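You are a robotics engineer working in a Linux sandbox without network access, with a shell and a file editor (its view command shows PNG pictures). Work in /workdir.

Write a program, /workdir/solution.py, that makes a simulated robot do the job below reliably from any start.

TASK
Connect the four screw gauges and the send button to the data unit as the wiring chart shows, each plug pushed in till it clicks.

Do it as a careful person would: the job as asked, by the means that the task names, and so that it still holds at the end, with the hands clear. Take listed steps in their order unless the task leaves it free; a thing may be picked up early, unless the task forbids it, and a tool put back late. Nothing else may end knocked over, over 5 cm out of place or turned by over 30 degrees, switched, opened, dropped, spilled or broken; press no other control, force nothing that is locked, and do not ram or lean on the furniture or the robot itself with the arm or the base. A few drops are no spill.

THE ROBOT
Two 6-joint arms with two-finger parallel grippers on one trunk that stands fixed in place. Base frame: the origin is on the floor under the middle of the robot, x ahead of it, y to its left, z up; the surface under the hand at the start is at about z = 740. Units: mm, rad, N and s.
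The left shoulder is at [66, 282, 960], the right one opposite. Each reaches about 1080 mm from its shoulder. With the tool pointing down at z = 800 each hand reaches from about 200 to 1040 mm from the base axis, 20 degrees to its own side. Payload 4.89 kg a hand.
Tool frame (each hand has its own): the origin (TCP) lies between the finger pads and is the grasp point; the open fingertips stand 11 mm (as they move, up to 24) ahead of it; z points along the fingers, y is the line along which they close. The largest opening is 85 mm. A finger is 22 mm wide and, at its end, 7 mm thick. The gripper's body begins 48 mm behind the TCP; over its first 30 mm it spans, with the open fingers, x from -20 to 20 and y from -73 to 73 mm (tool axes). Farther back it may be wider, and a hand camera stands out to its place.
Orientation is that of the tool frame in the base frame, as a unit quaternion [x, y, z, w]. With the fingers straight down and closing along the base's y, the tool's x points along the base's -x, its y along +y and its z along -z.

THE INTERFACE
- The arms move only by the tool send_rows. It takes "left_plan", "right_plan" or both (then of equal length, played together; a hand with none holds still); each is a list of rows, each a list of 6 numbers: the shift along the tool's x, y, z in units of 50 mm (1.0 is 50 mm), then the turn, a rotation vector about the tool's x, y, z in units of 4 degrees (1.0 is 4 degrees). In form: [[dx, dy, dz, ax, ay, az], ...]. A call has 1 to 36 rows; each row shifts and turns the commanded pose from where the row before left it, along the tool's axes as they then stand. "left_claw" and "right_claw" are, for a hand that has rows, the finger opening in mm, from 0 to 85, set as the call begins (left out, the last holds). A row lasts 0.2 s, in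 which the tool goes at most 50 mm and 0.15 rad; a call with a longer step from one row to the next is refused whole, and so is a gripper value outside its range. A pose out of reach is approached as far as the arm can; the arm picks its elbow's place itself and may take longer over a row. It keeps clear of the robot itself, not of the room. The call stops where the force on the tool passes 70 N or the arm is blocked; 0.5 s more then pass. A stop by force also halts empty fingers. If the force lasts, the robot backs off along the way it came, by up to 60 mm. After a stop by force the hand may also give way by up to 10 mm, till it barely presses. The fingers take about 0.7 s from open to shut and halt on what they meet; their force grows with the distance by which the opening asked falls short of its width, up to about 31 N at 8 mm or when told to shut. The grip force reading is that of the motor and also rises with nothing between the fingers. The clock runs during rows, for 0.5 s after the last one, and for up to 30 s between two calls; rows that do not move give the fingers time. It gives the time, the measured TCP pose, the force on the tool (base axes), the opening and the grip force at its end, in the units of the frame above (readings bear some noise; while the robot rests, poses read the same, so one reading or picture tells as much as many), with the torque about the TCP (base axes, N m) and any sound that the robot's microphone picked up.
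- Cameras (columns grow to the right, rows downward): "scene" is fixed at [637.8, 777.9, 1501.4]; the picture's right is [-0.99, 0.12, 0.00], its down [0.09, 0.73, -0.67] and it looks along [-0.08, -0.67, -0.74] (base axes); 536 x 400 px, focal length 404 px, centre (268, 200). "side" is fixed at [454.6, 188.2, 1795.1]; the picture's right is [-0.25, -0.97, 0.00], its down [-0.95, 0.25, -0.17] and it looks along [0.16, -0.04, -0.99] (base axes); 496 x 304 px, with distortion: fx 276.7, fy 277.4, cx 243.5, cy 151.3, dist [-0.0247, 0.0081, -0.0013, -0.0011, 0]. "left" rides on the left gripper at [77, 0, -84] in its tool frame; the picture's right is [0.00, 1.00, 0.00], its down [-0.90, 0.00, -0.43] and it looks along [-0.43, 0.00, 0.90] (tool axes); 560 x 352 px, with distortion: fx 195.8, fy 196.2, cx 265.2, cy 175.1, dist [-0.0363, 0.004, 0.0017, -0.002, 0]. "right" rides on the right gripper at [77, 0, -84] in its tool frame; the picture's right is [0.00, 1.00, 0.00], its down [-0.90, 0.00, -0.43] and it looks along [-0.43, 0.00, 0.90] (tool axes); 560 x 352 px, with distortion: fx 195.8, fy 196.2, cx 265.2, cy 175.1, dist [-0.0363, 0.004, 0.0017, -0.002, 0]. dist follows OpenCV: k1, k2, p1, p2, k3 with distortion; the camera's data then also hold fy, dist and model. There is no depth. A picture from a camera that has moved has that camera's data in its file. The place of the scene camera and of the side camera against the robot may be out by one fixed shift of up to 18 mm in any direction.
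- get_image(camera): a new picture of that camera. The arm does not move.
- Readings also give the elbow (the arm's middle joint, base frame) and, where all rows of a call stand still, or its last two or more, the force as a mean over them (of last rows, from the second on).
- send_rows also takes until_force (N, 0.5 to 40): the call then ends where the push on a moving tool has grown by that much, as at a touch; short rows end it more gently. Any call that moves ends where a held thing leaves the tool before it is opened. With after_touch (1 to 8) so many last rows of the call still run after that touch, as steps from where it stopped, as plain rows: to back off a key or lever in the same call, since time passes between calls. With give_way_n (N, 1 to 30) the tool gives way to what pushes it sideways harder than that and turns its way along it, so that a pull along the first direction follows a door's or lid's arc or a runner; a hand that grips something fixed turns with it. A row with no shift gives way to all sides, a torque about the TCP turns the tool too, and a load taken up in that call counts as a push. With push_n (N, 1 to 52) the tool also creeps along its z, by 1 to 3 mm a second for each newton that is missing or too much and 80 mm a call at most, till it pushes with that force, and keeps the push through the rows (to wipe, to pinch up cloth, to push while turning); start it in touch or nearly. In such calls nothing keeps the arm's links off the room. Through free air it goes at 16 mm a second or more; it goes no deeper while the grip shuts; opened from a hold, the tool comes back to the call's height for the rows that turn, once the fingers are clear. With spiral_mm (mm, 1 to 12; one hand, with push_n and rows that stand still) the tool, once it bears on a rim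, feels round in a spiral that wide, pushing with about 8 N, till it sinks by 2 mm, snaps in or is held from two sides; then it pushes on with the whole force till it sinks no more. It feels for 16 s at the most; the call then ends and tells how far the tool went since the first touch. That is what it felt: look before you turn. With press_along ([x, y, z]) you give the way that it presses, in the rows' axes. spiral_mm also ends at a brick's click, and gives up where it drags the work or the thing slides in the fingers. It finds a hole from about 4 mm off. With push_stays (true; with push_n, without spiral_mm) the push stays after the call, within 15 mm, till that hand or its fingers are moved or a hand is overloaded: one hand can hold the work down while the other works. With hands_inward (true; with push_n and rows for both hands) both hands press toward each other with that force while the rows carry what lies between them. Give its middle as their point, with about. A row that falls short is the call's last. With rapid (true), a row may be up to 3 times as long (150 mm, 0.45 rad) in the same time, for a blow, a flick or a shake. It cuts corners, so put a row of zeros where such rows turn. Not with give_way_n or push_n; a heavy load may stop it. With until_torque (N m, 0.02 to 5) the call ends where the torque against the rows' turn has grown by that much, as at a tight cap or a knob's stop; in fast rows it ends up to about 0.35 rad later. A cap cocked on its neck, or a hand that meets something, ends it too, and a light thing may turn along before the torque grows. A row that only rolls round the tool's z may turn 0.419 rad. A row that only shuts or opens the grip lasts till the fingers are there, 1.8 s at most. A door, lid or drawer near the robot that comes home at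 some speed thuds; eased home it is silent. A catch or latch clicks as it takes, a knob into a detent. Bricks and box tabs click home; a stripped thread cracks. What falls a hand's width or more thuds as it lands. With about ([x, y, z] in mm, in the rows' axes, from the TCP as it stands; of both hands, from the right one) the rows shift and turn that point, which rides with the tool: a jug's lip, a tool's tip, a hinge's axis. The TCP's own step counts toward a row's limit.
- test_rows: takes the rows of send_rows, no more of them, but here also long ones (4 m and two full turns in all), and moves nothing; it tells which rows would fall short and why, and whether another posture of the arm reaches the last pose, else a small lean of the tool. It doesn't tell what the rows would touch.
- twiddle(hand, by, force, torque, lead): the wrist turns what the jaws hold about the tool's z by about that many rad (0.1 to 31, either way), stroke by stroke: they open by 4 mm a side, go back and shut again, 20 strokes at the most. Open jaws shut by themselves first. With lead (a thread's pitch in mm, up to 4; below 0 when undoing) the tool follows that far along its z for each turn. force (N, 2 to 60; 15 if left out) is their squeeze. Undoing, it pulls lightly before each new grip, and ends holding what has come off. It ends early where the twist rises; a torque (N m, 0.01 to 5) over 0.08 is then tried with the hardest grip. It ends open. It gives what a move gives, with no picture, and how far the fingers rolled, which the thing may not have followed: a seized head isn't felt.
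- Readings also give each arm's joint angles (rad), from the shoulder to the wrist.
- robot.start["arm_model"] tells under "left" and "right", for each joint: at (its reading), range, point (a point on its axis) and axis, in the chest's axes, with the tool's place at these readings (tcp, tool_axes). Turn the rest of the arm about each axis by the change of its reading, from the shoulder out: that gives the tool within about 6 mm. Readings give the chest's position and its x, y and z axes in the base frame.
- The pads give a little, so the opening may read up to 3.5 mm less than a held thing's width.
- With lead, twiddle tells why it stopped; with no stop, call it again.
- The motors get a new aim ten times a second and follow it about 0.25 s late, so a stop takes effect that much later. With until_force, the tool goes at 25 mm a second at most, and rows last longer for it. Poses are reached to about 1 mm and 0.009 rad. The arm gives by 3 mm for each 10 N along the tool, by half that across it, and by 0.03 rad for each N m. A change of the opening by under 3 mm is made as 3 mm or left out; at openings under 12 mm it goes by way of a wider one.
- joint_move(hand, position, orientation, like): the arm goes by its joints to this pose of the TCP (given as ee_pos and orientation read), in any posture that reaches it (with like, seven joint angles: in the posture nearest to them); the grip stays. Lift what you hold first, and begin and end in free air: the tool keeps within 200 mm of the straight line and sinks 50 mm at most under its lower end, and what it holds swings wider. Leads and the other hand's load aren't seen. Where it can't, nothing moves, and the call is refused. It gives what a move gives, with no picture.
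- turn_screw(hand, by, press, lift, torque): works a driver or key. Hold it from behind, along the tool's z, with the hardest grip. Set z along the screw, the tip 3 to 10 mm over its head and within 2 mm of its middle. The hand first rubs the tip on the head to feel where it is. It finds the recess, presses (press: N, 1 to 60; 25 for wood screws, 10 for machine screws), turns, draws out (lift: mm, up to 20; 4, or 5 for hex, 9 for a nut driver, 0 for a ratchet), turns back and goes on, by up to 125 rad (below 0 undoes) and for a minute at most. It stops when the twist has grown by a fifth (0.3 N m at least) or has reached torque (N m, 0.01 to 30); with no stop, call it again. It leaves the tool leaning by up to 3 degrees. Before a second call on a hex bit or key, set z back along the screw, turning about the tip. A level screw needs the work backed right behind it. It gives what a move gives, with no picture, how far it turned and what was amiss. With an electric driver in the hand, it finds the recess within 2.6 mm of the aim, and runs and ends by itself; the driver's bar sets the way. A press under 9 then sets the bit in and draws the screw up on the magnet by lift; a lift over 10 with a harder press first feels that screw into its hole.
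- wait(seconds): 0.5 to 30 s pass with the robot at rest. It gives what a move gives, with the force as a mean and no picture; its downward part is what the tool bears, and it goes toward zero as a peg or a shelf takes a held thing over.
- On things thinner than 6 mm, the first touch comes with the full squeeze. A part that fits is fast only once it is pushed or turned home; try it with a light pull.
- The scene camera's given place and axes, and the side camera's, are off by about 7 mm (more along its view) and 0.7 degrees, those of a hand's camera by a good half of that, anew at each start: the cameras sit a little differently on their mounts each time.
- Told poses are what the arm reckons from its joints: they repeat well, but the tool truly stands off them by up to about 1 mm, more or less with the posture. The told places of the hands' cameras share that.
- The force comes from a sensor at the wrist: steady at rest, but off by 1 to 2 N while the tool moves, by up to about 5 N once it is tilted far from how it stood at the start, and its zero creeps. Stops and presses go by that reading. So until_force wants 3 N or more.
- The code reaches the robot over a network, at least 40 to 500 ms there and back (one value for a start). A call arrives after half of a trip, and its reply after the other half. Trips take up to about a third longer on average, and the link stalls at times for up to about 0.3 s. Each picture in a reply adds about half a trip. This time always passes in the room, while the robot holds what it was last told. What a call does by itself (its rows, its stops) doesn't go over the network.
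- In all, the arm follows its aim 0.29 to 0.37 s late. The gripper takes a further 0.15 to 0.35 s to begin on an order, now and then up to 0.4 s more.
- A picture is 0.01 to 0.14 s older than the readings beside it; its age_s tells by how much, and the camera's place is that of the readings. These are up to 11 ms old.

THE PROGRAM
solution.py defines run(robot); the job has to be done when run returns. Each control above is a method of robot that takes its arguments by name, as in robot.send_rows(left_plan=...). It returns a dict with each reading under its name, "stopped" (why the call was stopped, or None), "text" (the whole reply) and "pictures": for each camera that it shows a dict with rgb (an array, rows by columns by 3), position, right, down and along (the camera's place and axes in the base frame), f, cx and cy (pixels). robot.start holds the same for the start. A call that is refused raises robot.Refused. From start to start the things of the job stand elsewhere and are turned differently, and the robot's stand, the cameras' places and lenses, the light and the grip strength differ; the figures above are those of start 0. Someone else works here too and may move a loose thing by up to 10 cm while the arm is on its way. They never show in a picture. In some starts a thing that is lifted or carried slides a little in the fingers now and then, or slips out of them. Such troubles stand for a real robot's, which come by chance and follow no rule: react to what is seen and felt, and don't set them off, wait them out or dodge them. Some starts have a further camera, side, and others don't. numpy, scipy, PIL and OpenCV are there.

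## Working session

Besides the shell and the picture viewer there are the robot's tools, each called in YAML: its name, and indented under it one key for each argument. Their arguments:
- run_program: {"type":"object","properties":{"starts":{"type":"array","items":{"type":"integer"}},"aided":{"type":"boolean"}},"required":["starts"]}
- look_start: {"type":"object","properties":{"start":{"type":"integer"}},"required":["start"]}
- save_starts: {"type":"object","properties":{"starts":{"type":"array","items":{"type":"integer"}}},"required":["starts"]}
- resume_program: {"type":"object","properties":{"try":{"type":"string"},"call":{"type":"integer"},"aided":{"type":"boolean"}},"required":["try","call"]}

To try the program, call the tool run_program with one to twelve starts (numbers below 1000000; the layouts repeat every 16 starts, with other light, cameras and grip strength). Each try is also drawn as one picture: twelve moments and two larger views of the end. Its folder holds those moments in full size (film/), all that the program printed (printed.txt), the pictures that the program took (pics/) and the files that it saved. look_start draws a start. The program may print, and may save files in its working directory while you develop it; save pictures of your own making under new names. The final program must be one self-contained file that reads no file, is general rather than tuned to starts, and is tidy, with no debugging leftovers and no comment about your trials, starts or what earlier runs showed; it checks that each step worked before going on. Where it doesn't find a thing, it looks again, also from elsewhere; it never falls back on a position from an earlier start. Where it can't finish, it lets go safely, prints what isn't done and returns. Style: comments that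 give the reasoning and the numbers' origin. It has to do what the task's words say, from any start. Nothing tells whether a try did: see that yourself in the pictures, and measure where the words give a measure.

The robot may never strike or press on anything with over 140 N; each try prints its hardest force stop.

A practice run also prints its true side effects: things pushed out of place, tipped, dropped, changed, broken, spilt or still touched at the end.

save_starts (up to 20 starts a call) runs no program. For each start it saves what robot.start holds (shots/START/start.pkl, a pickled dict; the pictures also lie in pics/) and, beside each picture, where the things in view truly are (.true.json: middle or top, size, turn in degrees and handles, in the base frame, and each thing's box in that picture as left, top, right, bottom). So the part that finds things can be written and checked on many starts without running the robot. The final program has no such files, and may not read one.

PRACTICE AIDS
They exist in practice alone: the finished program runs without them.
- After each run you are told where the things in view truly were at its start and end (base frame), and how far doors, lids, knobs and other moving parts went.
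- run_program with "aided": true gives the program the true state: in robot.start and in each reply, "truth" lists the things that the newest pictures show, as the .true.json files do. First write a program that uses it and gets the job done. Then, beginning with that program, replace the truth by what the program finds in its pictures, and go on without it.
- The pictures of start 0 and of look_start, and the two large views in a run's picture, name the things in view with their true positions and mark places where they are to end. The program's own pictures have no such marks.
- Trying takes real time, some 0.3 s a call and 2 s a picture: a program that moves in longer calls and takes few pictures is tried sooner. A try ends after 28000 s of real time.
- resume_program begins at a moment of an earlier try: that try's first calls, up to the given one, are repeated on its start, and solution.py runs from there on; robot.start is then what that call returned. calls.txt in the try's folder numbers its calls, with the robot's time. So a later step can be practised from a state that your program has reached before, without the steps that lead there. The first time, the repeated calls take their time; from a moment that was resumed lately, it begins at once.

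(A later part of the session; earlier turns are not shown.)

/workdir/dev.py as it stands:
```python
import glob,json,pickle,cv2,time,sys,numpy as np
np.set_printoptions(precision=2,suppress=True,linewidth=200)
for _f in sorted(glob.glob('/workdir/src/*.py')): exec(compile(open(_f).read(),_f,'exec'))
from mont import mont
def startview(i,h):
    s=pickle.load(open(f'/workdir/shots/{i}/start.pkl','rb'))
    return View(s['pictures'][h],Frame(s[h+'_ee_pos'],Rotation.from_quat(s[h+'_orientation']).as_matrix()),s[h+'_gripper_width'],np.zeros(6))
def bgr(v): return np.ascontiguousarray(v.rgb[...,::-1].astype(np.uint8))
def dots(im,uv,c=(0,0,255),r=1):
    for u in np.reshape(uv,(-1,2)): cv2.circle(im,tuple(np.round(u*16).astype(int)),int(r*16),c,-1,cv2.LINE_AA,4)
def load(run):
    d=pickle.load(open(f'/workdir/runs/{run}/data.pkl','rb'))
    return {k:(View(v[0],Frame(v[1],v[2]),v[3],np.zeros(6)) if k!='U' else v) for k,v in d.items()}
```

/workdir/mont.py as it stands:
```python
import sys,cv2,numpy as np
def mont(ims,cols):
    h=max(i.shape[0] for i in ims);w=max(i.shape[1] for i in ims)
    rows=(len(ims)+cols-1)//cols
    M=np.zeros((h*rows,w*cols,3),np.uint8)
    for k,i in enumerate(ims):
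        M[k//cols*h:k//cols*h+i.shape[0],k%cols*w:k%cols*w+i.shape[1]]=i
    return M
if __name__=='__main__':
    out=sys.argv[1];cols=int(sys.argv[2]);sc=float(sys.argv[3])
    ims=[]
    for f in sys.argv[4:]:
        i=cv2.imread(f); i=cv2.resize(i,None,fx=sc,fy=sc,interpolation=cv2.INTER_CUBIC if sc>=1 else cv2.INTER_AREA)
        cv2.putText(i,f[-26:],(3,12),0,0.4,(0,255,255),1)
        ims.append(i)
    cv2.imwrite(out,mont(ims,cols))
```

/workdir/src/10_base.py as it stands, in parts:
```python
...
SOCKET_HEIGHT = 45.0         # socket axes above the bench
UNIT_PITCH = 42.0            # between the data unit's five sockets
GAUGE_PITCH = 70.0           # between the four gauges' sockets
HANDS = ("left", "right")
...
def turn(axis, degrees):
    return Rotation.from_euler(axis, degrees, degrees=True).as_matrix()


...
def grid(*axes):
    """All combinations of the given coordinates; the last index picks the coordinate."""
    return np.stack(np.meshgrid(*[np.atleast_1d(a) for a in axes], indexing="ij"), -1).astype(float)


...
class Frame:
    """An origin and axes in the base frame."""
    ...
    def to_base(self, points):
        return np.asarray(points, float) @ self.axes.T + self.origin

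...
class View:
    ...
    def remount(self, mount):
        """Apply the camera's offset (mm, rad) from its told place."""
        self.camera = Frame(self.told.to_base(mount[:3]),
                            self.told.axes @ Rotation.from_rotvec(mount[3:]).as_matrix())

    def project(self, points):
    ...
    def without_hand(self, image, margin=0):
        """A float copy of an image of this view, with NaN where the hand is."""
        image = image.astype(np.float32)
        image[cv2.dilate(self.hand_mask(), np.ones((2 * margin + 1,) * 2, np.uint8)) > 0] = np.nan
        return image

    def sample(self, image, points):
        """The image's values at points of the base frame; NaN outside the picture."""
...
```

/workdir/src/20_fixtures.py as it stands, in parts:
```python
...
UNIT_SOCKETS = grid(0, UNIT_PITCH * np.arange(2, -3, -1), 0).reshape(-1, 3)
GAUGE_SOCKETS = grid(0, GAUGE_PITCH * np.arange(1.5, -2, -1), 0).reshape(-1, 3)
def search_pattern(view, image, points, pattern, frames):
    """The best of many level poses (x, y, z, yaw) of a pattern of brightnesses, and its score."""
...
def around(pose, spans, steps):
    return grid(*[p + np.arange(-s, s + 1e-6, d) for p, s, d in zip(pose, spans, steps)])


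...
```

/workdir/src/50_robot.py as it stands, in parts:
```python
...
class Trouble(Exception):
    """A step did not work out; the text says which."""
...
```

View /workdir/v/a.png

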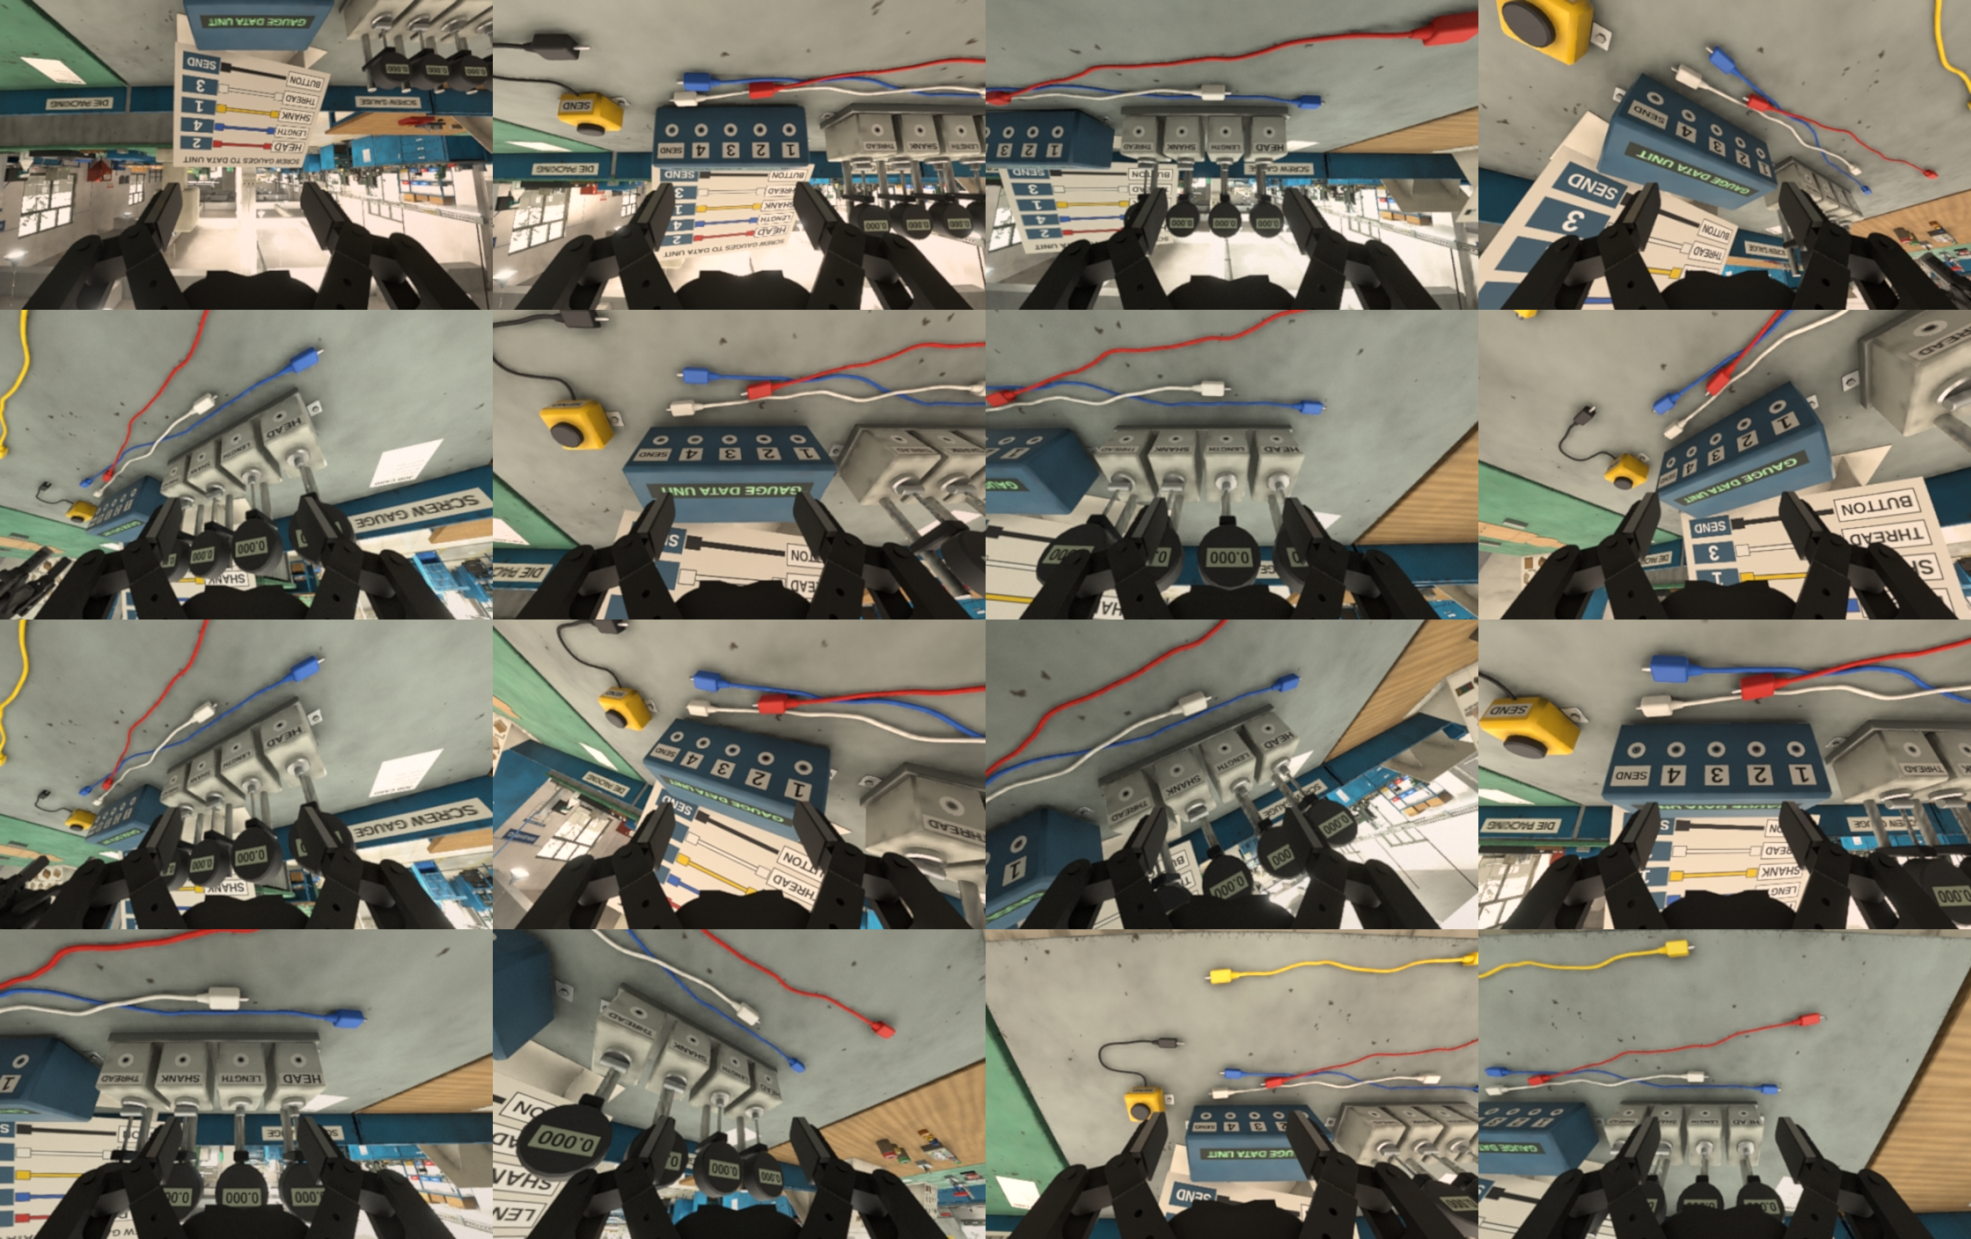

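```bash
cd /workdir; cat > src/22_sockets.py <<'E'


def ring_template(scale):
    """A socket from the front: a dark hole, a grey collar and a light ring of 19 mm."""
    reach = int(7.5 / scale)
    radius = np.hypot(*np.mgrid[-reach:reach + 1, -reach:reach + 1]) * scale
    return cv2.GaussianBlur(np.interp(radius, [2.5, 3.5, 4.5, 5.5], [0, 0.45, 0.55, 1]).astype(np.float32),
                            (0, 0), 1.0 / scale)


def peak(scores):
    """The highest score and its (row, column), between the cells by a parabola."""
    at = np.array(np.unravel_index(np.argmax(scores), scores.shape))
    if (at == 0).any() or (at == np.array(scores.shape) - 1).any():
        return 0.0, at
    r, c = at
    lines = (scores[r - 1:r + 2, c], scores[r, c - 1:c + 2])
    return scores[r, c], at + [0.5 * (a - d) / min(a - 2 * b + d, -1e-9) for a, b, d in lines]


def spot_sockets(view, row, sockets, slack):
    """{index: pixel} of the sockets that show within slack mm of where the row puts them."""
    scale = 0.5
    template = ring_template(scale)
    image = view.without_hand(view.rgb[..., 0])      # red gives the best contrast on the blue unit
    reach = int(slack / scale) + len(template) // 2
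    steps = np.arange(-reach, reach + 1) * scale
    found = {}
    for index, socket in enumerate(sockets):
        sight = row.to_base(socket) - view.camera.origin
        distance = np.linalg.norm(sight)
        # Far or grazing views leave too few pixels on the hole.
        if (sight @ row.axes[:, 0]) / distance ** 2 * view.focal[0] < 0.3:
            continue
        patch = view.sample(image, row.to_base(socket + grid(0, steps, steps)[0]))
        if np.isnan(patch).any():
            continue
        score, at = peak(cv2.matchTemplate(patch, template, cv2.TM_CCOEFF_NORMED))
        if score > 0.7:
            y, z = (at + len(template) // 2 - reach) * scale
            found[index] = view.project(row.to_base(socket + [0, y, z]))
    return found


def find_gauges(view, unit):
    """The gauges' row of sockets, by four dark holes in light rings, somewhere beside the unit."""
    circle = np.array([(0, np.cos(a), np.sin(a)) for a in np.arange(8) * np.pi / 4])
    spots = np.concatenate([1.0 * circle[::2], 7.5 * circle])
    points = (GAUGE_SOCKETS[:, None] + spots).reshape(-1, 3)
    pattern = np.tile(np.r_[np.zeros(4), np.ones(8)], len(GAUGE_SOCKETS))
    image = view.without_hand(cv2.GaussianBlur(view.rgb[..., 1], (0, 0), 0.8))
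    guess = np.append(unit.to_base([0, 330, 0]), unit.yaw)
    _, pose = search_pattern(view, image, points, pattern, around(guess, (40, 120, 0, 8), (2.5, 2.5, 1, 2)))
    score, pose = search_pattern(view, image, points, pattern, around(pose, (4, 4, 0, 2), (1, 1, 1, 0.5)))
    return score, Frame(pose[:3], turn("z", pose[3]))
E
cat > t_cal.py <<'E'
from dev import *
def bundle(views,rows,free=False):
    S=[UNIT_SOCKETS,GAUGE_SOCKETS]
    x=np.r_[np.zeros(6),rows[0].origin,rows[0].yaw,1,rows[1].origin,rows[1].yaw,1]
    x0=x.copy()
    def unpack(x): return [Frame(x[6+5*k:9+5*k],turn('z',x[9+5*k])*[1,x[10+5*k] if free else 1,1]) for k in (0,1)]
    for slack in (14,5):
        rows=unpack(x);obs=[]
        for v in views:
            v.remount(x[:6])
            for k in (0,1):
                f=spot_sockets(v,rows[k],S[k],slack)
                if f: obs.append((v,k,list(f),np.array(list(f.values()))))
        def res(x):
            rows=unpack(x)
            for v in views:v.remount(x[:6])
            return np.concatenate([(v.project(rows[k].to_base(S[k][i]))-uv).ravel() for v,k,i,uv in obs]+[0.3*(x-x0)/np.r_[[5]*3,[.01]*3,20,20,20,5,.1,20,20,20,5,.1]])
        r=least_squares(res,x,loss='soft_l1',f_scale=.5,x_scale='jac');x=r.x
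    e=r.fun[:-16];cov=np.linalg.inv(r.jac.T@r.jac)*e.var()
    return x,e,np.sqrt(np.diag(cov)),obs
if __name__=='__main__':
  for run in sys.argv[1:]:
    D=load(run);U=Frame(D['U'],np.eye(3))
    s,G=find_gauges(D['left5'],U);print(run,'U',U.origin,'G',round(s,2),G.origin,G.yaw)
    for h in HANDS:
        vs=[v for k,v in D.items() if k.startswith(h)]
        for free in (1,0):
            x,e,sd,obs=bundle(vs,[U,G],free)
            print(' ',h,x[:3],np.degrees(x[3:6]),x[6:10],x[10]*42,x[11:15],x[15]*70,len(e)//2,'rms %.2f'%e.std())
        print('     sd',sd[:3],np.degrees(sd[3:6]),sd[6:9],sd[11:14])
        if run.endswith('t0') and h=='left':
            ims=[]
            for v in vs:
                F=Frame(x[11:14],turn('z',x[14]))
                ims.append(np.nan_to_num(v.sample(v.rgb,F.to_base(grid(0,np.arange(460,-140,-.5)*-1+0,np.arange(45,-20,-.5))[0].transpose(1,0,2)[:,::-1])))[...,::-1].astype(np.uint8))
            cv2.imwrite('v/a.png',np.vstack(ims))
E
python3 t_cal.py 009_start{0,5,13,15}
```

```text
009_start0 U [718.  -2. 785.] G 1.0 [709.5 319.  785. ] 0.0
  left [ 3.91  0.68 -1.14] [-0.03  0.34 -0.02] [718.  -2. 785.  -0.] 42.0 [709.79 323.73 785.42   0.14] 70.00161852036875 26 rms 0.13
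  left [ 3.91  0.67 -1.13] [-0.03  0.34 -0.02] [718.  -2. 785.   0.] 42.0 [709.79 323.73 785.42   0.14] 70.0 26 rms 0.13
     sd [0.32 0.33 0.14] [0.07 0.07 0.06] [8.39 8.39 8.39] [0.09 0.1  0.14]
  right [-4.37 -2.45 -3.96] [ 0.24  0.42 -0.16] [708.78  -6.02 785.07   0.2 ] 43.9421895011773 [706.17 322.51 784.84   1.1 ] 69.00377352982834 34 rms 0.17
  right [-4.08 -3.17  5.69] [ 0.23  0.41 -0.09] [709.34  -6.19 785.54   0.1 ] 42.0 [709.96 315.2  784.83  -0.11] 70.0 35 rms 0.34
     sd [0.73 0.65 0.34] [0.12 0.19 0.16] [0.22 0.25 0.32] [1.24 0.8  0.84]
009_start5 U [912. -95. 785.] G 1.0 [917. 231. 785.] 0.0
  left [-4.   -3.65 -4.26] [-0.28 -0.2  -0.13] [ 911.18 -101.57  785.08   -0.52] 43.365356461541495 [910.47 226.43 785.58   0.06] 69.52785034748499 30 rms 0.12
  left [-4.   -3.49 -5.89] [-0.27 -0.2  -0.14] [908.18 -99.9  785.46  -2.13] 42.0 [910.4  226.23 785.55   0.06] 70.0 30 rms 0.13
     sd [0.32 0.3  0.14] [0.05 0.07 0.05] [0.64 0.52 0.33] [0.09 0.11 0.16]
  right [-4.52  0.8  -0.87] [-0.02 -0.22  0.22] [ 910.87 -104.54  784.5     0.12] 43.80189048154137 [910.57 225.03 784.21   0.05] 70.11156615053761 35 rms 0.07
  right [-4.38  0.1   7.94] [-0.01 -0.17  0.17] [ 911.08 -104.42  784.97    0.18] 42.0 [912.5  217.2  783.73  -0.39] 70.0 35 rms 0.26
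     sd [0.55 0.51 0.26] [0.1  0.14 0.12] [0.16 0.18 0.25] [0.94 0.58 0.66]
009_start13 U [ 870.  -114.5  785. ] G 0.99 [863.5 222.  785. ] 0.0
  left [ 3.4  -2.97  0.28] [-0.31 -0.11 -0.07] [ 861.13 -102.58  785.85   -0.15] 43.408886920214144 [860.72 224.74 785.36   0.3 ] 69.84312468680821 28 rms 0.11
  left [ 3.39 -2.95 -0.26] [-0.31 -0.11 -0.06] [858.33 -99.75 786.11  -1.71] 42.0 [860.65 224.72 785.34   0.28] 70.0 28 rms 0.11
     sd [0.26 0.25 0.11] [0.05 0.06 0.04] [0.49 0.5  0.32] [0.07 0.09 0.12]
  right [ 1.7  -1.13  7.52] [ 0.23  0.57 -0.23] [ 860.71 -106.94  785.5    -0.08] 44.38788046000994 [860.98 224.03 785.66  -0.29] 69.62974349102807 31 rms 0.12
  right [ 1.89 -2.05 18.79] [ 0.29  0.49 -0.2 ] [ 861.41 -107.89  785.77   -0.15] 42.0 [867.79 221.18 781.65   0.49] 70.0 32 rms 0.34
     sd [0.74 0.62 0.34] [0.14 0.2  0.17] [0.22 0.24 0.34] [9.66 2.15 1.02]
009_start15 U [764.   86.5 785. ] G 0.76 [756.5 424.  785. ] 0.0
  left [ 2.33  3.7  -6.16] [-0.36 -0.04 -0.03] [759.86  93.77 785.98   0.06] 44.209864652838476 [759.57 425.23 785.92   0.01] 70.28185394260016 27 rms 0.08
  left [ 2.25  3.68 -5.18] [-0.34 -0.03  0.02] [756.11  99.17 785.87  -2.57] 42.0 [759.6  425.29 785.93  -0.05] 70.0 27 rms 0.11
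     sd [0.3  0.3  0.14] [0.06 0.07 0.05] [0.69 0.61 0.3 ] [0.08 0.1  0.14]
  right [ 1.87 -1.12 -5.59] [0.12 0.28 0.1 ] [759.24  93.2  785.1   -0.16] 43.7020143930058 [756.5 424.  785.    0. ] 70.0 29 rms 0.10
  right [ 2.   -2.    3.08] [0.1  0.22 0.17] [759.54  92.57 785.37  -0.26] 42.0 [756.5 424.  785.    0. ] 70.0 30 rms 0.20
     sd [0.47 0.41 0.21] [0.09 0.11 0.1 ] [0.13 0.16 0.22] [13.1 13.1 13.1]
```

View /workdir/v/a.png

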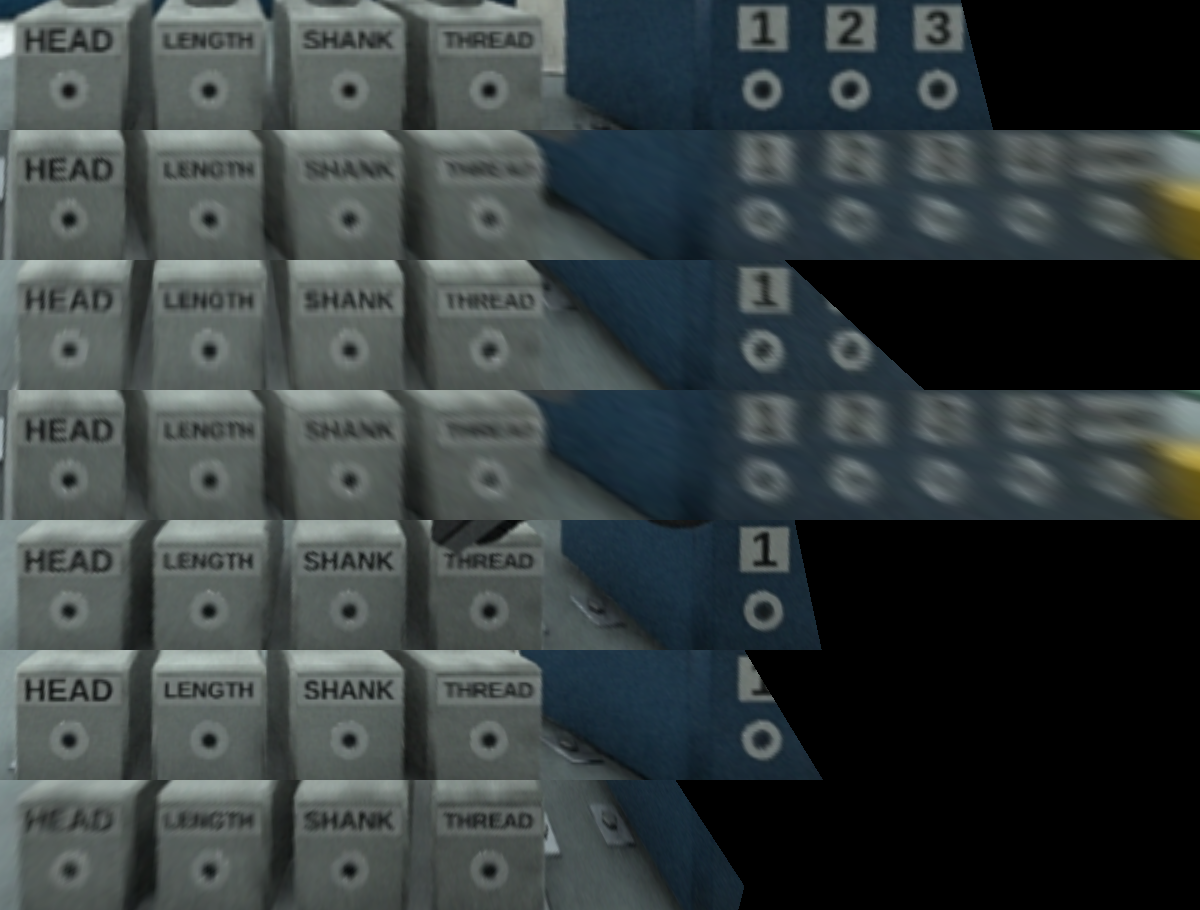

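```bash
cd /workdir; sed -i 's/UNIT_PITCH = 42.0 /UNIT_PITCH = 44.0 /' src/10_base.py; sed -i 's/x\[10\]\*42/x[10]*44/' t_cal.py; python3 t_cal.py 009_start{0,5,13,15} | grep -v sd | awk 'NR%5!=2 && NR%5!=4'; python3 - <<'E'
from dev import *
ims=[]
for r in (0,5,13,15):
    D=load(f'009_start{r}')
    ims.append(cv2.resize(bgr(D['chart'])[20:220,130:450],None,fx=3,fy=3,interpolation=cv2.INTER_CUBIC))
cv2.imwrite('v/a.png',mont(ims,2))
E
```

```text
009_start0 U [718.  -2. 785.] G 1.0 [709.5 319.  785. ] 0.0
  left [ 3.91  0.67 -1.13] [-0.03  0.34 -0.02] [718.  -2. 785.   0.] 44.0 [709.79 323.73 785.42   0.14] 70.0 26 rms 0.13
  right [-4.36 -2.46 -4.23] [ 0.24  0.41 -0.14] [708.77  -6.02 785.06   0.18] 44.0 [707.37 324.28 784.86   0.45] 70.0 34 rms 0.17
009_start5 U [912. -95. 785.] G 1.0 [917. 231. 785.] 0.0
  left [-4.01 -3.53 -5.88] [-0.28 -0.2  -0.16] [ 911.56 -104.11  785.42    0.04] 44.0 [910.41 226.22 785.56   0.09] 70.0 29 rms 0.13
  right [-4.56  0.87 -1.83] [-0.03 -0.22  0.23] [ 910.86 -104.56  784.45    0.1 ] 44.0 [910.17 225.64 784.34   0.17] 70.0 35 rms 0.08
009_start13 U [ 870.  -114.5  785. ] G 0.99 [863.5 222.  785. ] 0.0
  left [ 3.46 -2.85 -0.23] [-0.29 -0.13 -0.08] [ 862.05 -104.52  785.74    0.36] 44.0 [860.66 224.71 785.35   0.3 ] 70.0 28 rms 0.11
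  right [ 1.77 -1.22  9.33] [ 0.25  0.55 -0.22] [ 860.84 -107.08  785.54   -0.11] 44.0 [862.   223.85 785.18  -0.17] 70.0 31 rms 0.13
009_start15 U [764.   86.5 785. ] G 0.76 [756.5 424.  785. ] 0.0
  left [ 2.29  3.64 -5.18] [-0.35 -0.03 -0.01] [759.95  94.76 785.77  -0.15] 44.0 [759.61 425.27 785.93  -0.01] 70.0 27 rms 0.09
  right [ 1.93 -1.16 -7.14] [0.08 0.26 0.07] [759.17  93.29 785.03  -0.11] 44.0 [759.15 423.68 784.86   0.3 ] 70.0 31 rms 0.09
```

View /workdir/v/a.png

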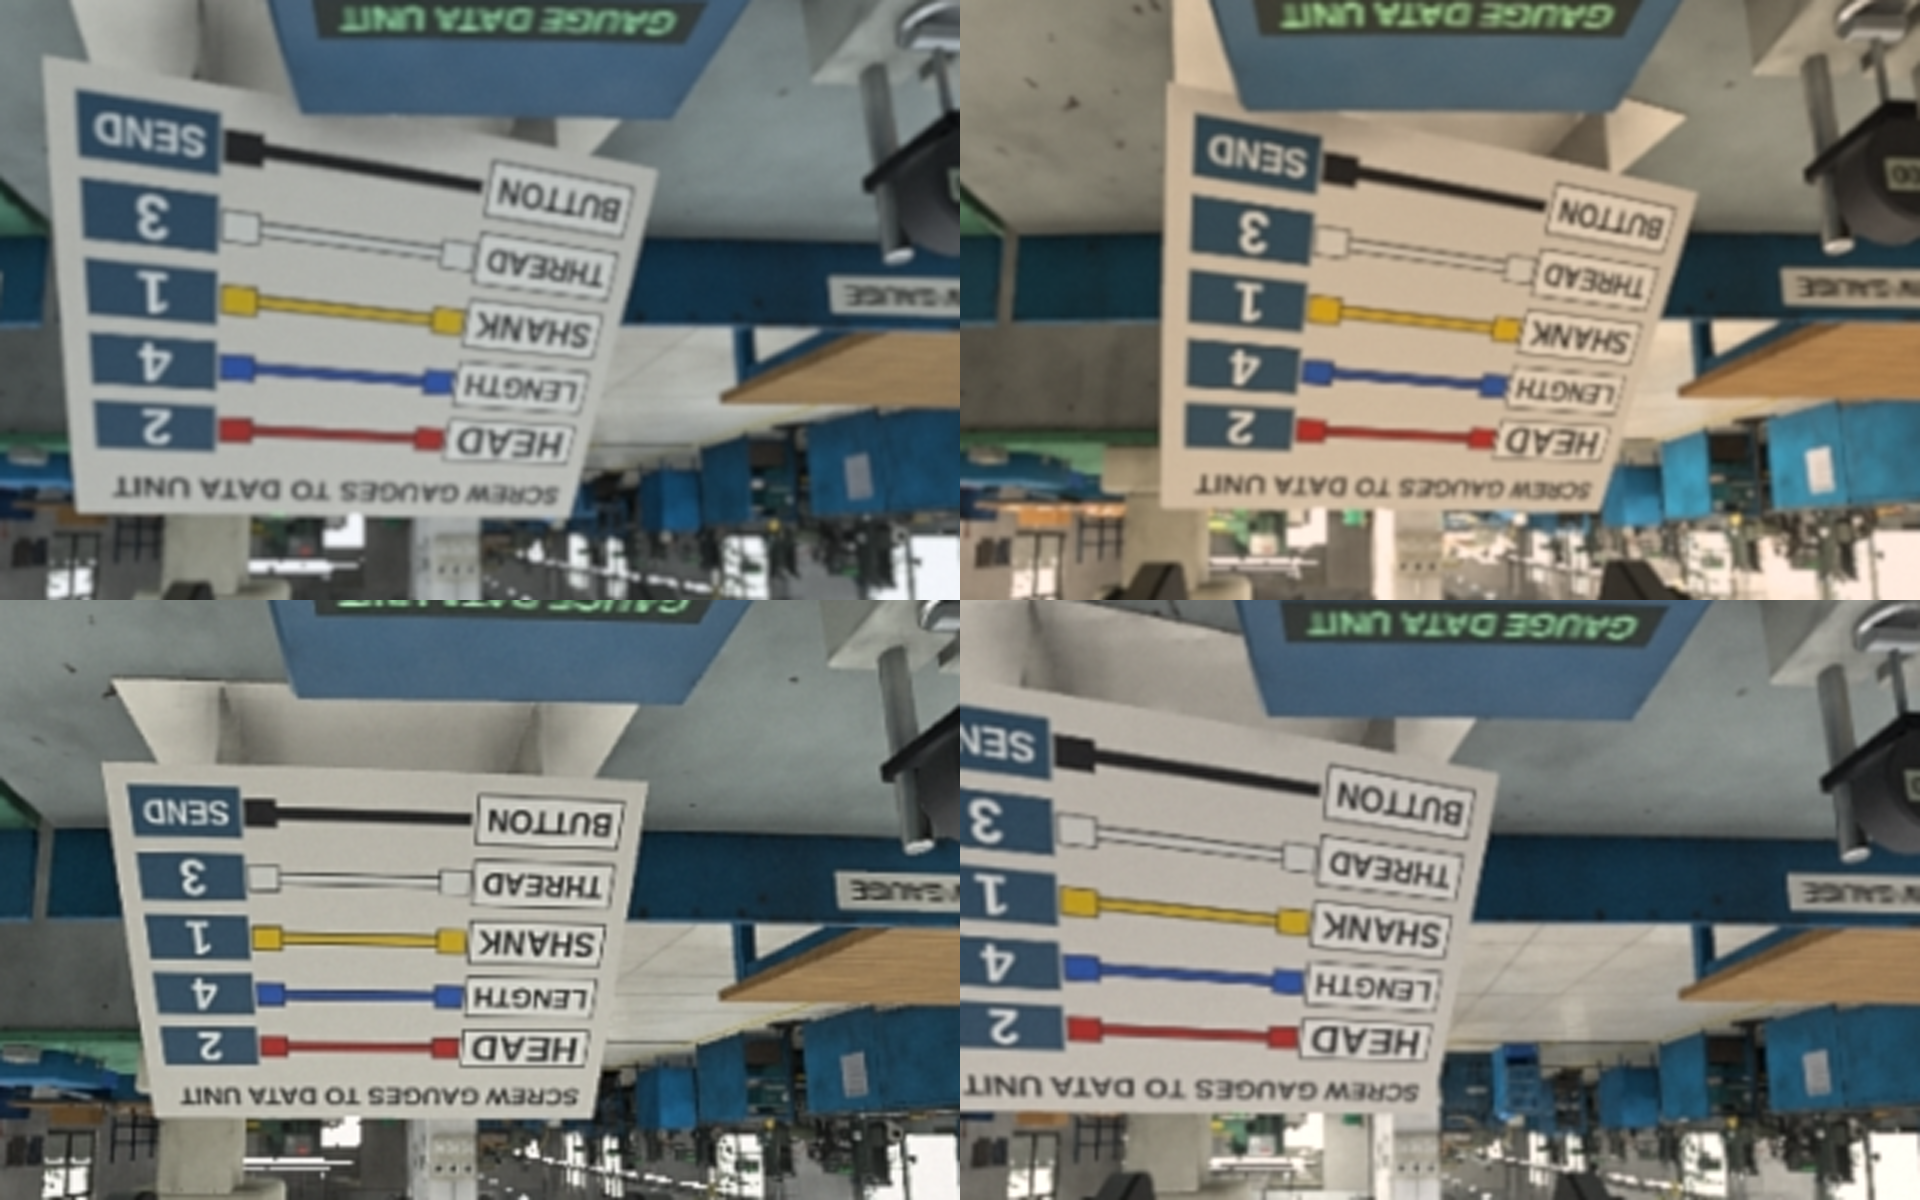

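```bash
cd /workdir; python3 - <<'E'
from dev import *
v=load('009_start13')['chart'];v.remount(np.r_[1.77,-1.22,9.33,np.radians([.25,.55,-.22])])
uv=np.array([(648,781-600),(103,762-600),(597,1117-600),(155,1116-600)]);uv=(uv+.5)/3-.5+[130,20]
def pts(x):
    F=Frame(x[:3],turn('z',x[3])@turn('y',x[4]));return F,F.to_base([(0,210,-148.5),(0,-210,-148.5),(0,210,148.5),(0,-210,148.5)])
r=least_squares(lambda x:(v.project(pts(x)[1])-uv).ravel(),[1165,-178,961,-3,40]);print(r.x,r.fun)
F=pts(r.x)[0]
g=grid(0,np.arange(220,-220,-.5),np.arange(160,-160,-.5))[0].transpose(1,0,2)
im=np.nan_to_num(v.sample(v.rgb,F.to_base(g)))[...,::-1].astype(np.uint8).copy()
for y in range(-200,201,20): cv2.line(im,(440-2*y,0),(440-2*y,25),(0,0,255));cv2.putText(im,str(y),(440-2*y-10,35),0,.35,(0,0,255))
for z in range(-140,141,20): cv2.line(im,(0,320-2*z),(25,320-2*z),(0,0,255));cv2.putText(im,str(z),(0,320-2*z-2),0,.35,(0,0,255))
D=load('009_start13');v=D['right5'];v.remount(np.r_[1.77,-1.22,9.33,np.radians([.25,.55,-.22])])
g=grid(0,np.arange(140,-140,-1/3),np.arange(60,-50,-1/3))[0].transpose(1,0,2)
a=np.nan_to_num(v.sample(v.rgb,g+[860.8,-107,785.5]))[...,::-1].astype(np.uint8)
v=D['left5'];v.remount(np.r_[3.46,-2.85,-.23,np.radians([-.29,-.13,-.08])])
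b=np.nan_to_num(v.sample(v.rgb,g+[860.7,224.7,785.4]))[...,::-1].astype(np.uint8)
cv2.imwrite('v/a.png',mont([im,np.vstack([a,b])],2))
E
```

```text
[1142.14 -178.37  945.11   -2.6    28.76] [ 0.22 -0.24  0.21  0.16 -0.33  0.01 -0.19  0.08]
```

View /workdir/v/a.png

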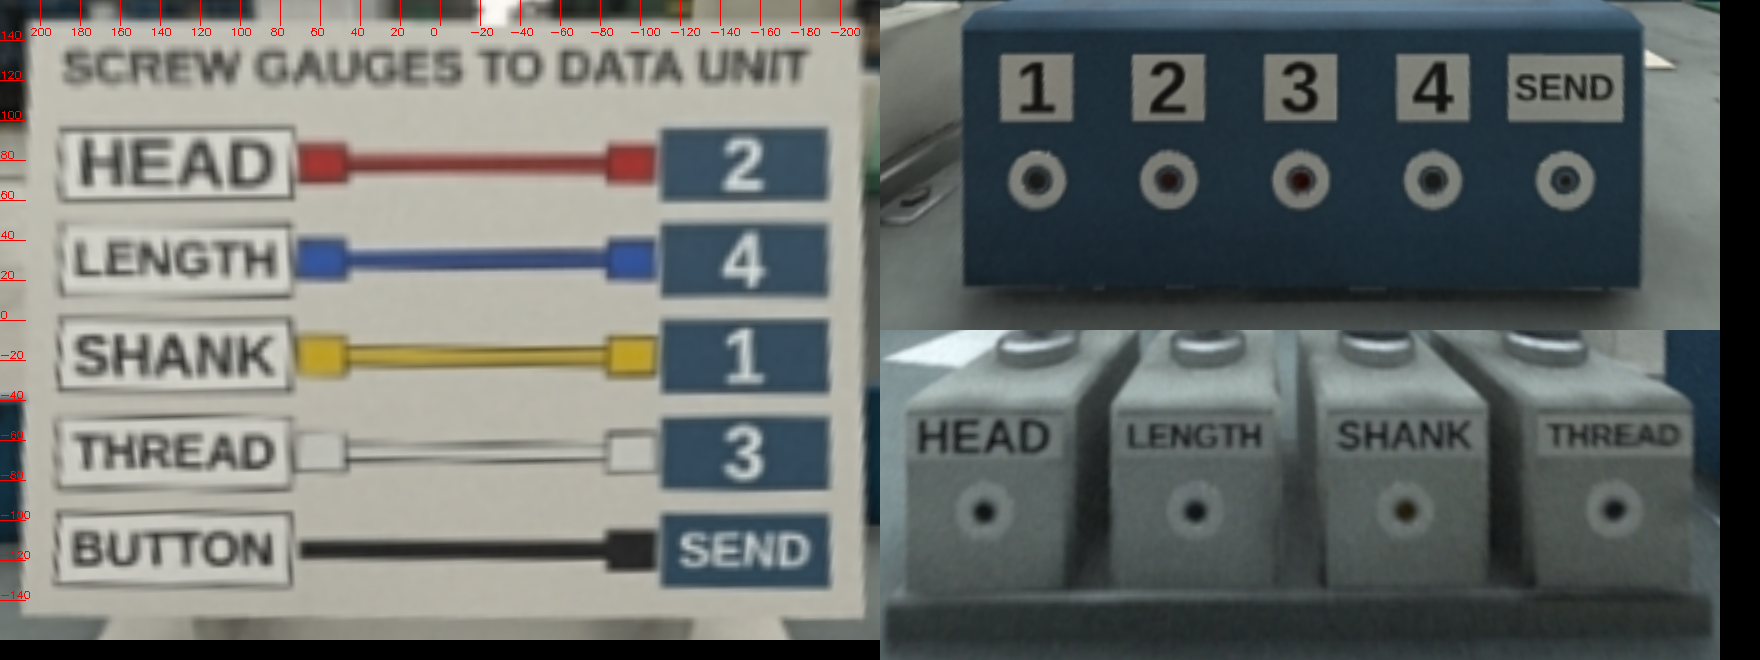

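```bash
cd /workdir; sed -i 's/image = view.without_hand(view.rgb\[..., 0\]) .*/image = view.without_hand(view.rgb[..., 1])/' src/22_sockets.py
cat > src/30_chart.py <<'E'


# ---------------------------------------------------------------------------
# Reading the wiring chart
# ---------------------------------------------------------------------------
# The chart is an A3 sheet leaning back on a stand. Each of its five lines holds a name,
# a drawn lead and a blue box with the unit's socket; places are mm from the sheet's middle.
CHART_HEIGHT, CHART_LEAN = 206.0, 30.0
CHART_LINES = 78.0 - 48.0 * np.arange(5)
CHART_NAME, CHART_PLUG, CHART_PORT = 131.0, -96.0, -152.0
# The inks of the drawn leads, as a share of the paper's red, green and blue.
INKS = {"red": (0.85, 0.25, 0.27), "blue": (0.27, 0.45, 0.9), "yellow": (1.0, 0.85, 0.22),
        "white": (1.03, 1.03, 1.06), "black": (0.2, 0.2, 0.22)}
COLOURS = tuple(INKS)


def find_chart(view, unit):
    """The sheet's frame, by its column of blue boxes on light paper, and the match's score."""
    light = [(0, y, z) for y in (-185, -152, -119, 0, 131) for z in CHART_LINES - 24]
    light += [(0, y, z) for y in (-202, 200) for z in CHART_LINES]
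    light += [(0, y, z + dz) for y in (-45, 10) for z in CHART_LINES for dz in (-13, 13)]
    light += [(0, y, z) for y in (-190, -95, 0, 95, 190) for z in (106, 143)]
    dark = [(0, y, z + dz) for y in (-189, -116) for z in CHART_LINES for dz in (-11, 0, 11)]
    dark += [(0, y, z + dz) for y in (-175, -129) for z in CHART_LINES for dz in (-13, 13)]
    points = np.array(light + dark, float) @ turn("y", CHART_LEAN).T
    pattern = np.r_[np.ones(len(light)), np.zeros(len(dark))]
    grey = view.rgb.min(axis=2)
    pose = np.append(unit.to_base([300, 0, CHART_HEIGHT - SOCKET_HEIGHT]), unit.yaw)
    for blur, spans, steps in ((1.5, (180, 400, 0, 40), (8, 8, 1, 5)), (0.8, (12, 12, 4, 6), (2, 2, 2, 1.5))):
        image = view.without_hand(cv2.GaussianBlur(grey, (0, 0), blur))
        score, pose = search_pattern(view, image, points, pattern, around(pose, spans, steps))
    return score, Frame(pose[:3], turn("z", pose[3]) @ turn("y", CHART_LEAN))


def cut_out(view, frame, y, z, half_width, half_height, scale):
    """An upright grey picture of a piece of a flat face, at scale mm a pixel."""
    across = np.arange(-int(half_width / scale), int(half_width / scale) + 1) * scale
    down = np.arange(-int(half_height / scale), int(half_height / scale) + 1) * scale
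    points = frame.to_base(grid(0, y - across, z - down)[0].transpose(1, 0, 2))
    patch = view.sample(view.without_hand(view.rgb[..., 1]), points)
    if np.isnan(patch).any():
        raise Trouble("a piece of lettering is out of view")
    return patch


def match_lettering(labels, view, chart, column, half_width, sizes, sign):
    """For each label the chart's line that bears the same lettering in that column."""
    scores = np.zeros((len(labels), len(CHART_LINES)))
    for (i, label), (j, z), size in itertools.product(enumerate(labels), enumerate(CHART_LINES), sizes):
        box = sign * cut_out(view, chart, column, z, half_width, 22, 0.5 * size)
        if box.shape[0] >= label.shape[0] and box.shape[1] >= label.shape[1]:
            fit = cv2.matchTemplate(box, cv2.GaussianBlur(label, (0, 0), 1.0), cv2.TM_CCOEFF_NORMED)
            scores[i, j] = max(scores[i, j], fit.max())
    _, lines = linear_sum_assignment(-scores)
    if (scores.argmax(axis=1) != lines).any() or scores.max(axis=1).min() < 0.5:
        raise Trouble("the chart's lettering does not match the labels clearly")
    return lines


def read_chart(view, chart, gauge_labels, unit_labels):
    """The wiring as a list of (colour, row name, index of the socket in that row).

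    The chart's words are compared with the labels on the gauges and on the unit, which are
    set in the same type, about 2.2 and 1.6 to 2 times smaller.
    """
    spot = grid(0, [-4, 0, 4], [-3, 0, 3]).reshape(-1, 3)
    inks = [view.sample(view.rgb, chart.to_base(spot + [0, CHART_PLUG, z])).mean(axis=0)
            / view.sample(view.rgb, chart.to_base(spot + [0, -20, z - 24])).mean(axis=0) for z in CHART_LINES]
    misfit = np.linalg.norm(np.array(inks)[:, None] - np.array(list(INKS.values())), axis=2)
    if not np.isfinite(misfit).all() or len(set(misfit.argmin(axis=1))) < len(COLOURS):
        raise Trouble("the colours on the chart are unclear")
    colours = [COLOURS[k] for k in misfit.argmin(axis=1)]
    names = match_lettering(gauge_labels, view, chart, CHART_NAME, 64, np.arange(2.0, 2.45, 0.05), 1)
    ports = match_lettering(unit_labels, view, chart, CHART_PORT, 42, np.arange(1.4, 2.15, 0.05), -1)
    return ([(colours[line], "gauges", index) for index, line in enumerate(names)]
            + [(colours[line], "unit", index) for index, line in enumerate(ports)])


def gauge_labels(view, row):
    return [cut_out(view, row, y, 25, 24, 6, 0.5) for y in GAUGE_SOCKETS[:, 1]]


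def unit_labels(view, row):
    return [cut_out(view, row, y, 31, 10, 9.5, 0.5) for y in UNIT_SOCKETS[:, 1]]
E
cat > t_chart.py <<'E'
from t_cal import *
import dev
_l=linear_sum_assignment
def spy(m): print(-m); return _l(m)
dev.linear_sum_assignment=spy
for run in sys.argv[1:]:
    D=load(run);U=Frame(D['U'],np.eye(3));s,G=find_gauges(D['left5'],U)
    X={h:bundle([v for k,v in D.items() if k.startswith(h)],[U,G])[0] for h in HANDS}
    for k,v in D.items():
        if k!='U': v.remount(X['left' if k.startswith('left') or k=='sl' else 'right'][:6])
    U=Frame(X['right'][6:9],turn('z',X['right'][9]));G=Frame(X['left'][11:14],turn('z',X['left'][14]))
    t=time.time();s,C=find_chart(D['chart'],U);print(run,s,C.origin,C.yaw,time.time()-t)
    print(read_chart(D['chart'],C,gauge_labels(D['left5'],G),unit_labels(D['right5'],U)))
    pickle.dump((X,U.origin,G.origin),open(f'runs/{run}/cal.pkl','wb'))
E
python3 t_chart.py 009_start{0,5,13,15}
```

```text
009_start0 0.9949867850431828 [918.77 -83.09 944.05] -14.822799172432973 1.4129164218902588
[[0.95 0.34 0.32 0.34 0.3 ]
 [0.32 0.96 0.65 0.68 0.6 ]
 [0.38 0.61 0.96 0.62 0.56]
 [0.41 0.67 0.68 0.96 0.61]]
[[0.71 0.71 0.99 0.76 0.28]
 [0.97 0.55 0.68 0.81 0.32]
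 [0.8  0.66 0.78 0.98 0.3 ]
 [0.67 0.97 0.74 0.74 0.53]
 [0.24 0.45 0.16 0.2  0.93]]
[('red', 'gauges', 0), ('blue', 'gauges', 1), ('yellow', 'gauges', 2), ('white', 'gauges', 3), ('yellow', 'unit', 0), ('red', 'unit', 1), ('white', 'unit', 2), ('blue', 'unit', 3), ('black', 'unit', 4)]
009_start5 0.9920634006186901 [1148.85  -87.99  943.44] -15.393719183949802 1.6224076747894287
[[0.92 0.34 0.31 0.35 0.35]
 [0.5  0.95 0.66 0.67 0.57]
 [0.37 0.66 0.96 0.67 0.58]
 [0.43 0.68 0.71 0.95 0.63]]
[[0.72 0.68 0.98 0.77 0.25]
 [0.95 0.54 0.68 0.79 0.3 ]
 [0.79 0.65 0.77 0.97 0.3 ]
 [0.68 0.96 0.74 0.75 0.49]
 [0.2  0.39 0.15 0.22 0.93]]
[('red', 'gauges', 0), ('blue', 'gauges', 1), ('yellow', 'gauges', 2), ('white', 'gauges', 3), ('yellow', 'unit', 0), ('red', 'unit', 1), ('white', 'unit', 2), ('blue', 'unit', 3), ('black', 'unit', 4)]
009_start13 0.9980367800490069 [1142.83 -179.62  944.55] -2.1006470702497646 1.2845098972320557
[[0.93 0.34 0.31 0.34 0.34]
 [0.36 0.93 0.61 0.64 0.56]
 [0.33 0.55 0.94 0.54 0.54]
 [0.42 0.63 0.57 0.92 0.53]]
[[0.69 0.65 0.98 0.76 0.27]
 [0.95 0.54 0.64 0.77 0.32]
 [0.78 0.61 0.72 0.97 0.29]
 [0.67 0.97 0.71 0.72 0.48]
 [0.31 0.42 0.3  0.24 0.92]]
[('red', 'gauges', 0), ('blue', 'gauges', 1), ('yellow', 'gauges', 2), ('white', 'gauges', 3), ('yellow', 'unit', 0), ('red', 'unit', 1), ('white', 'unit', 2), ('blue', 'unit', 3), ('black', 'unit', 4)]
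009_start15 0.9973042629952419 [969.16 -77.37 944.02] -15.125808864510441 1.458970308303833
[[0.93 0.37 0.27 0.34 0.35]
 [0.43 0.95 0.61 0.61 0.55]
 [0.31 0.57 0.95 0.56 0.54]
 [0.4  0.66 0.63 0.92 0.57]]
[[0.7  0.7  0.99 0.75 0.3 ]
 [0.97 0.51 0.66 0.79 0.36]
 [0.8  0.64 0.76 0.98 0.31]
 [0.68 0.98 0.73 0.72 0.52]
 [0.25 0.4  0.18 0.24 0.93]]
[('red', 'gauges', 0), ('blue', 'gauges', 1), ('yellow', 'gauges', 2), ('white', 'gauges', 3), ('yellow', 'unit', 0), ('red', 'unit', 1), ('white', 'unit', 2), ('blue', 'unit', 3), ('black', 'unit', 4)]
```

```bash
cd /workdir; cat >> dev.py <<'E'
def loadcal(run):
    D=load(run);X,U,G=pickle.load(open(f'/workdir/runs/{run}/cal.pkl','rb'))
    for k,v in D.items():
        if k!='U': v.remount(X['left' if k.startswith('left') or k=='sl' else 'right'][:6])
    return D,Frame(U,np.eye(3)),Frame(G,np.eye(3))
def truth(i):
    th={}
    for f in glob.glob(f'/workdir/shots/{i%16}/pics/*.true.json'):
        for t in json.load(open(f))['things']:
            if 'plug' in t['name']: th[tuple(t['centre'])]=t['name'].split()[0]
    return th
E
python3 - <<'E'
from dev import *
ims=[]
for r in (0,5,13,15):
    D,U,G=loadcal(f'009_start{r}')
    for k in ('sr','sl'):
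        v=D[k]
        g=U.to_base(grid(np.arange(10,-310,-1.),np.arange(380,-330,-1.)+(330 if k=='sl' else 0),-37)[:,:,0])
        top=v.sample(v.without_hand(v.rgb),g)
        t=np.nanmedian(top[40:280,200:500].reshape(-1,3),0)
        ims.append(np.nan_to_num(top/t*128).clip(0,255)[...,::-1].astype(np.uint8))
        o={}
        for c,n in truth(r).items():
            p=np.array(c)+[0,0,8]
            s=v.sample(v.rgb,p[None])[0]/t
            if np.isfinite(s).all() and abs(v.project(p)[0]-280)<220:o[n]=s
        print(r,k,t.round(),' '.join(f'{n}{s}' for n,s in sorted(o.items())))
cv2.imwrite('v/a.png',mont(ims,2))
E
```

```text
0 sr [107. 116. 116.] black[0.53 0.51 0.53] blue[0.59 0.82 1.46] red[1.6  0.54 0.53] white[1.64 1.55 1.53] yellow[1.88 1.5  0.44]
0 sl [101. 112. 112.] blue[0.64 0.92 1.59] red[1.68 0.61 0.58] white[1.87 1.76 1.73] yellow[1.91 1.52 0.43]
5 sr [176. 168. 148.] black[0.57 0.54 0.55] blue[0.57 0.79 1.37] red[1.33 0.49 0.47] white[1.45 1.41 1.41] yellow[1.45 1.44 0.59]
5 sl [147. 147. 133.] blue[0.65 0.9  1.53] red[1.42 0.46 0.42] white[1.63 1.56 1.58] yellow[1.66 1.45 0.58]
13 sr [125. 132. 127.] black[0.55 0.52 0.54] blue[0.56 0.83 1.5 ] red[1.45 0.52 0.5 ] white[1.89 1.79 1.77] yellow[1.87 1.5  0.48]
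13 sl [117. 132. 134.] blue[0.55 0.78 1.43] red[1.66 0.6  0.58] white[1.88 1.78 1.77] yellow[1.77 1.42 0.43]
15 sr [110. 114. 111.] black[0.54 0.51 0.53] blue[0.53 0.76 1.4 ] red[1.51 0.52 0.5 ] white[1.89 1.77 1.74] yellow[1.87 1.48 0.49]
15 sl [117. 131. 133.] blue[0.53 0.75 1.36] red[1.4  0.45 0.42] white[1.88 1.76 1.74] yellow[1.85 1.46 0.34]
```

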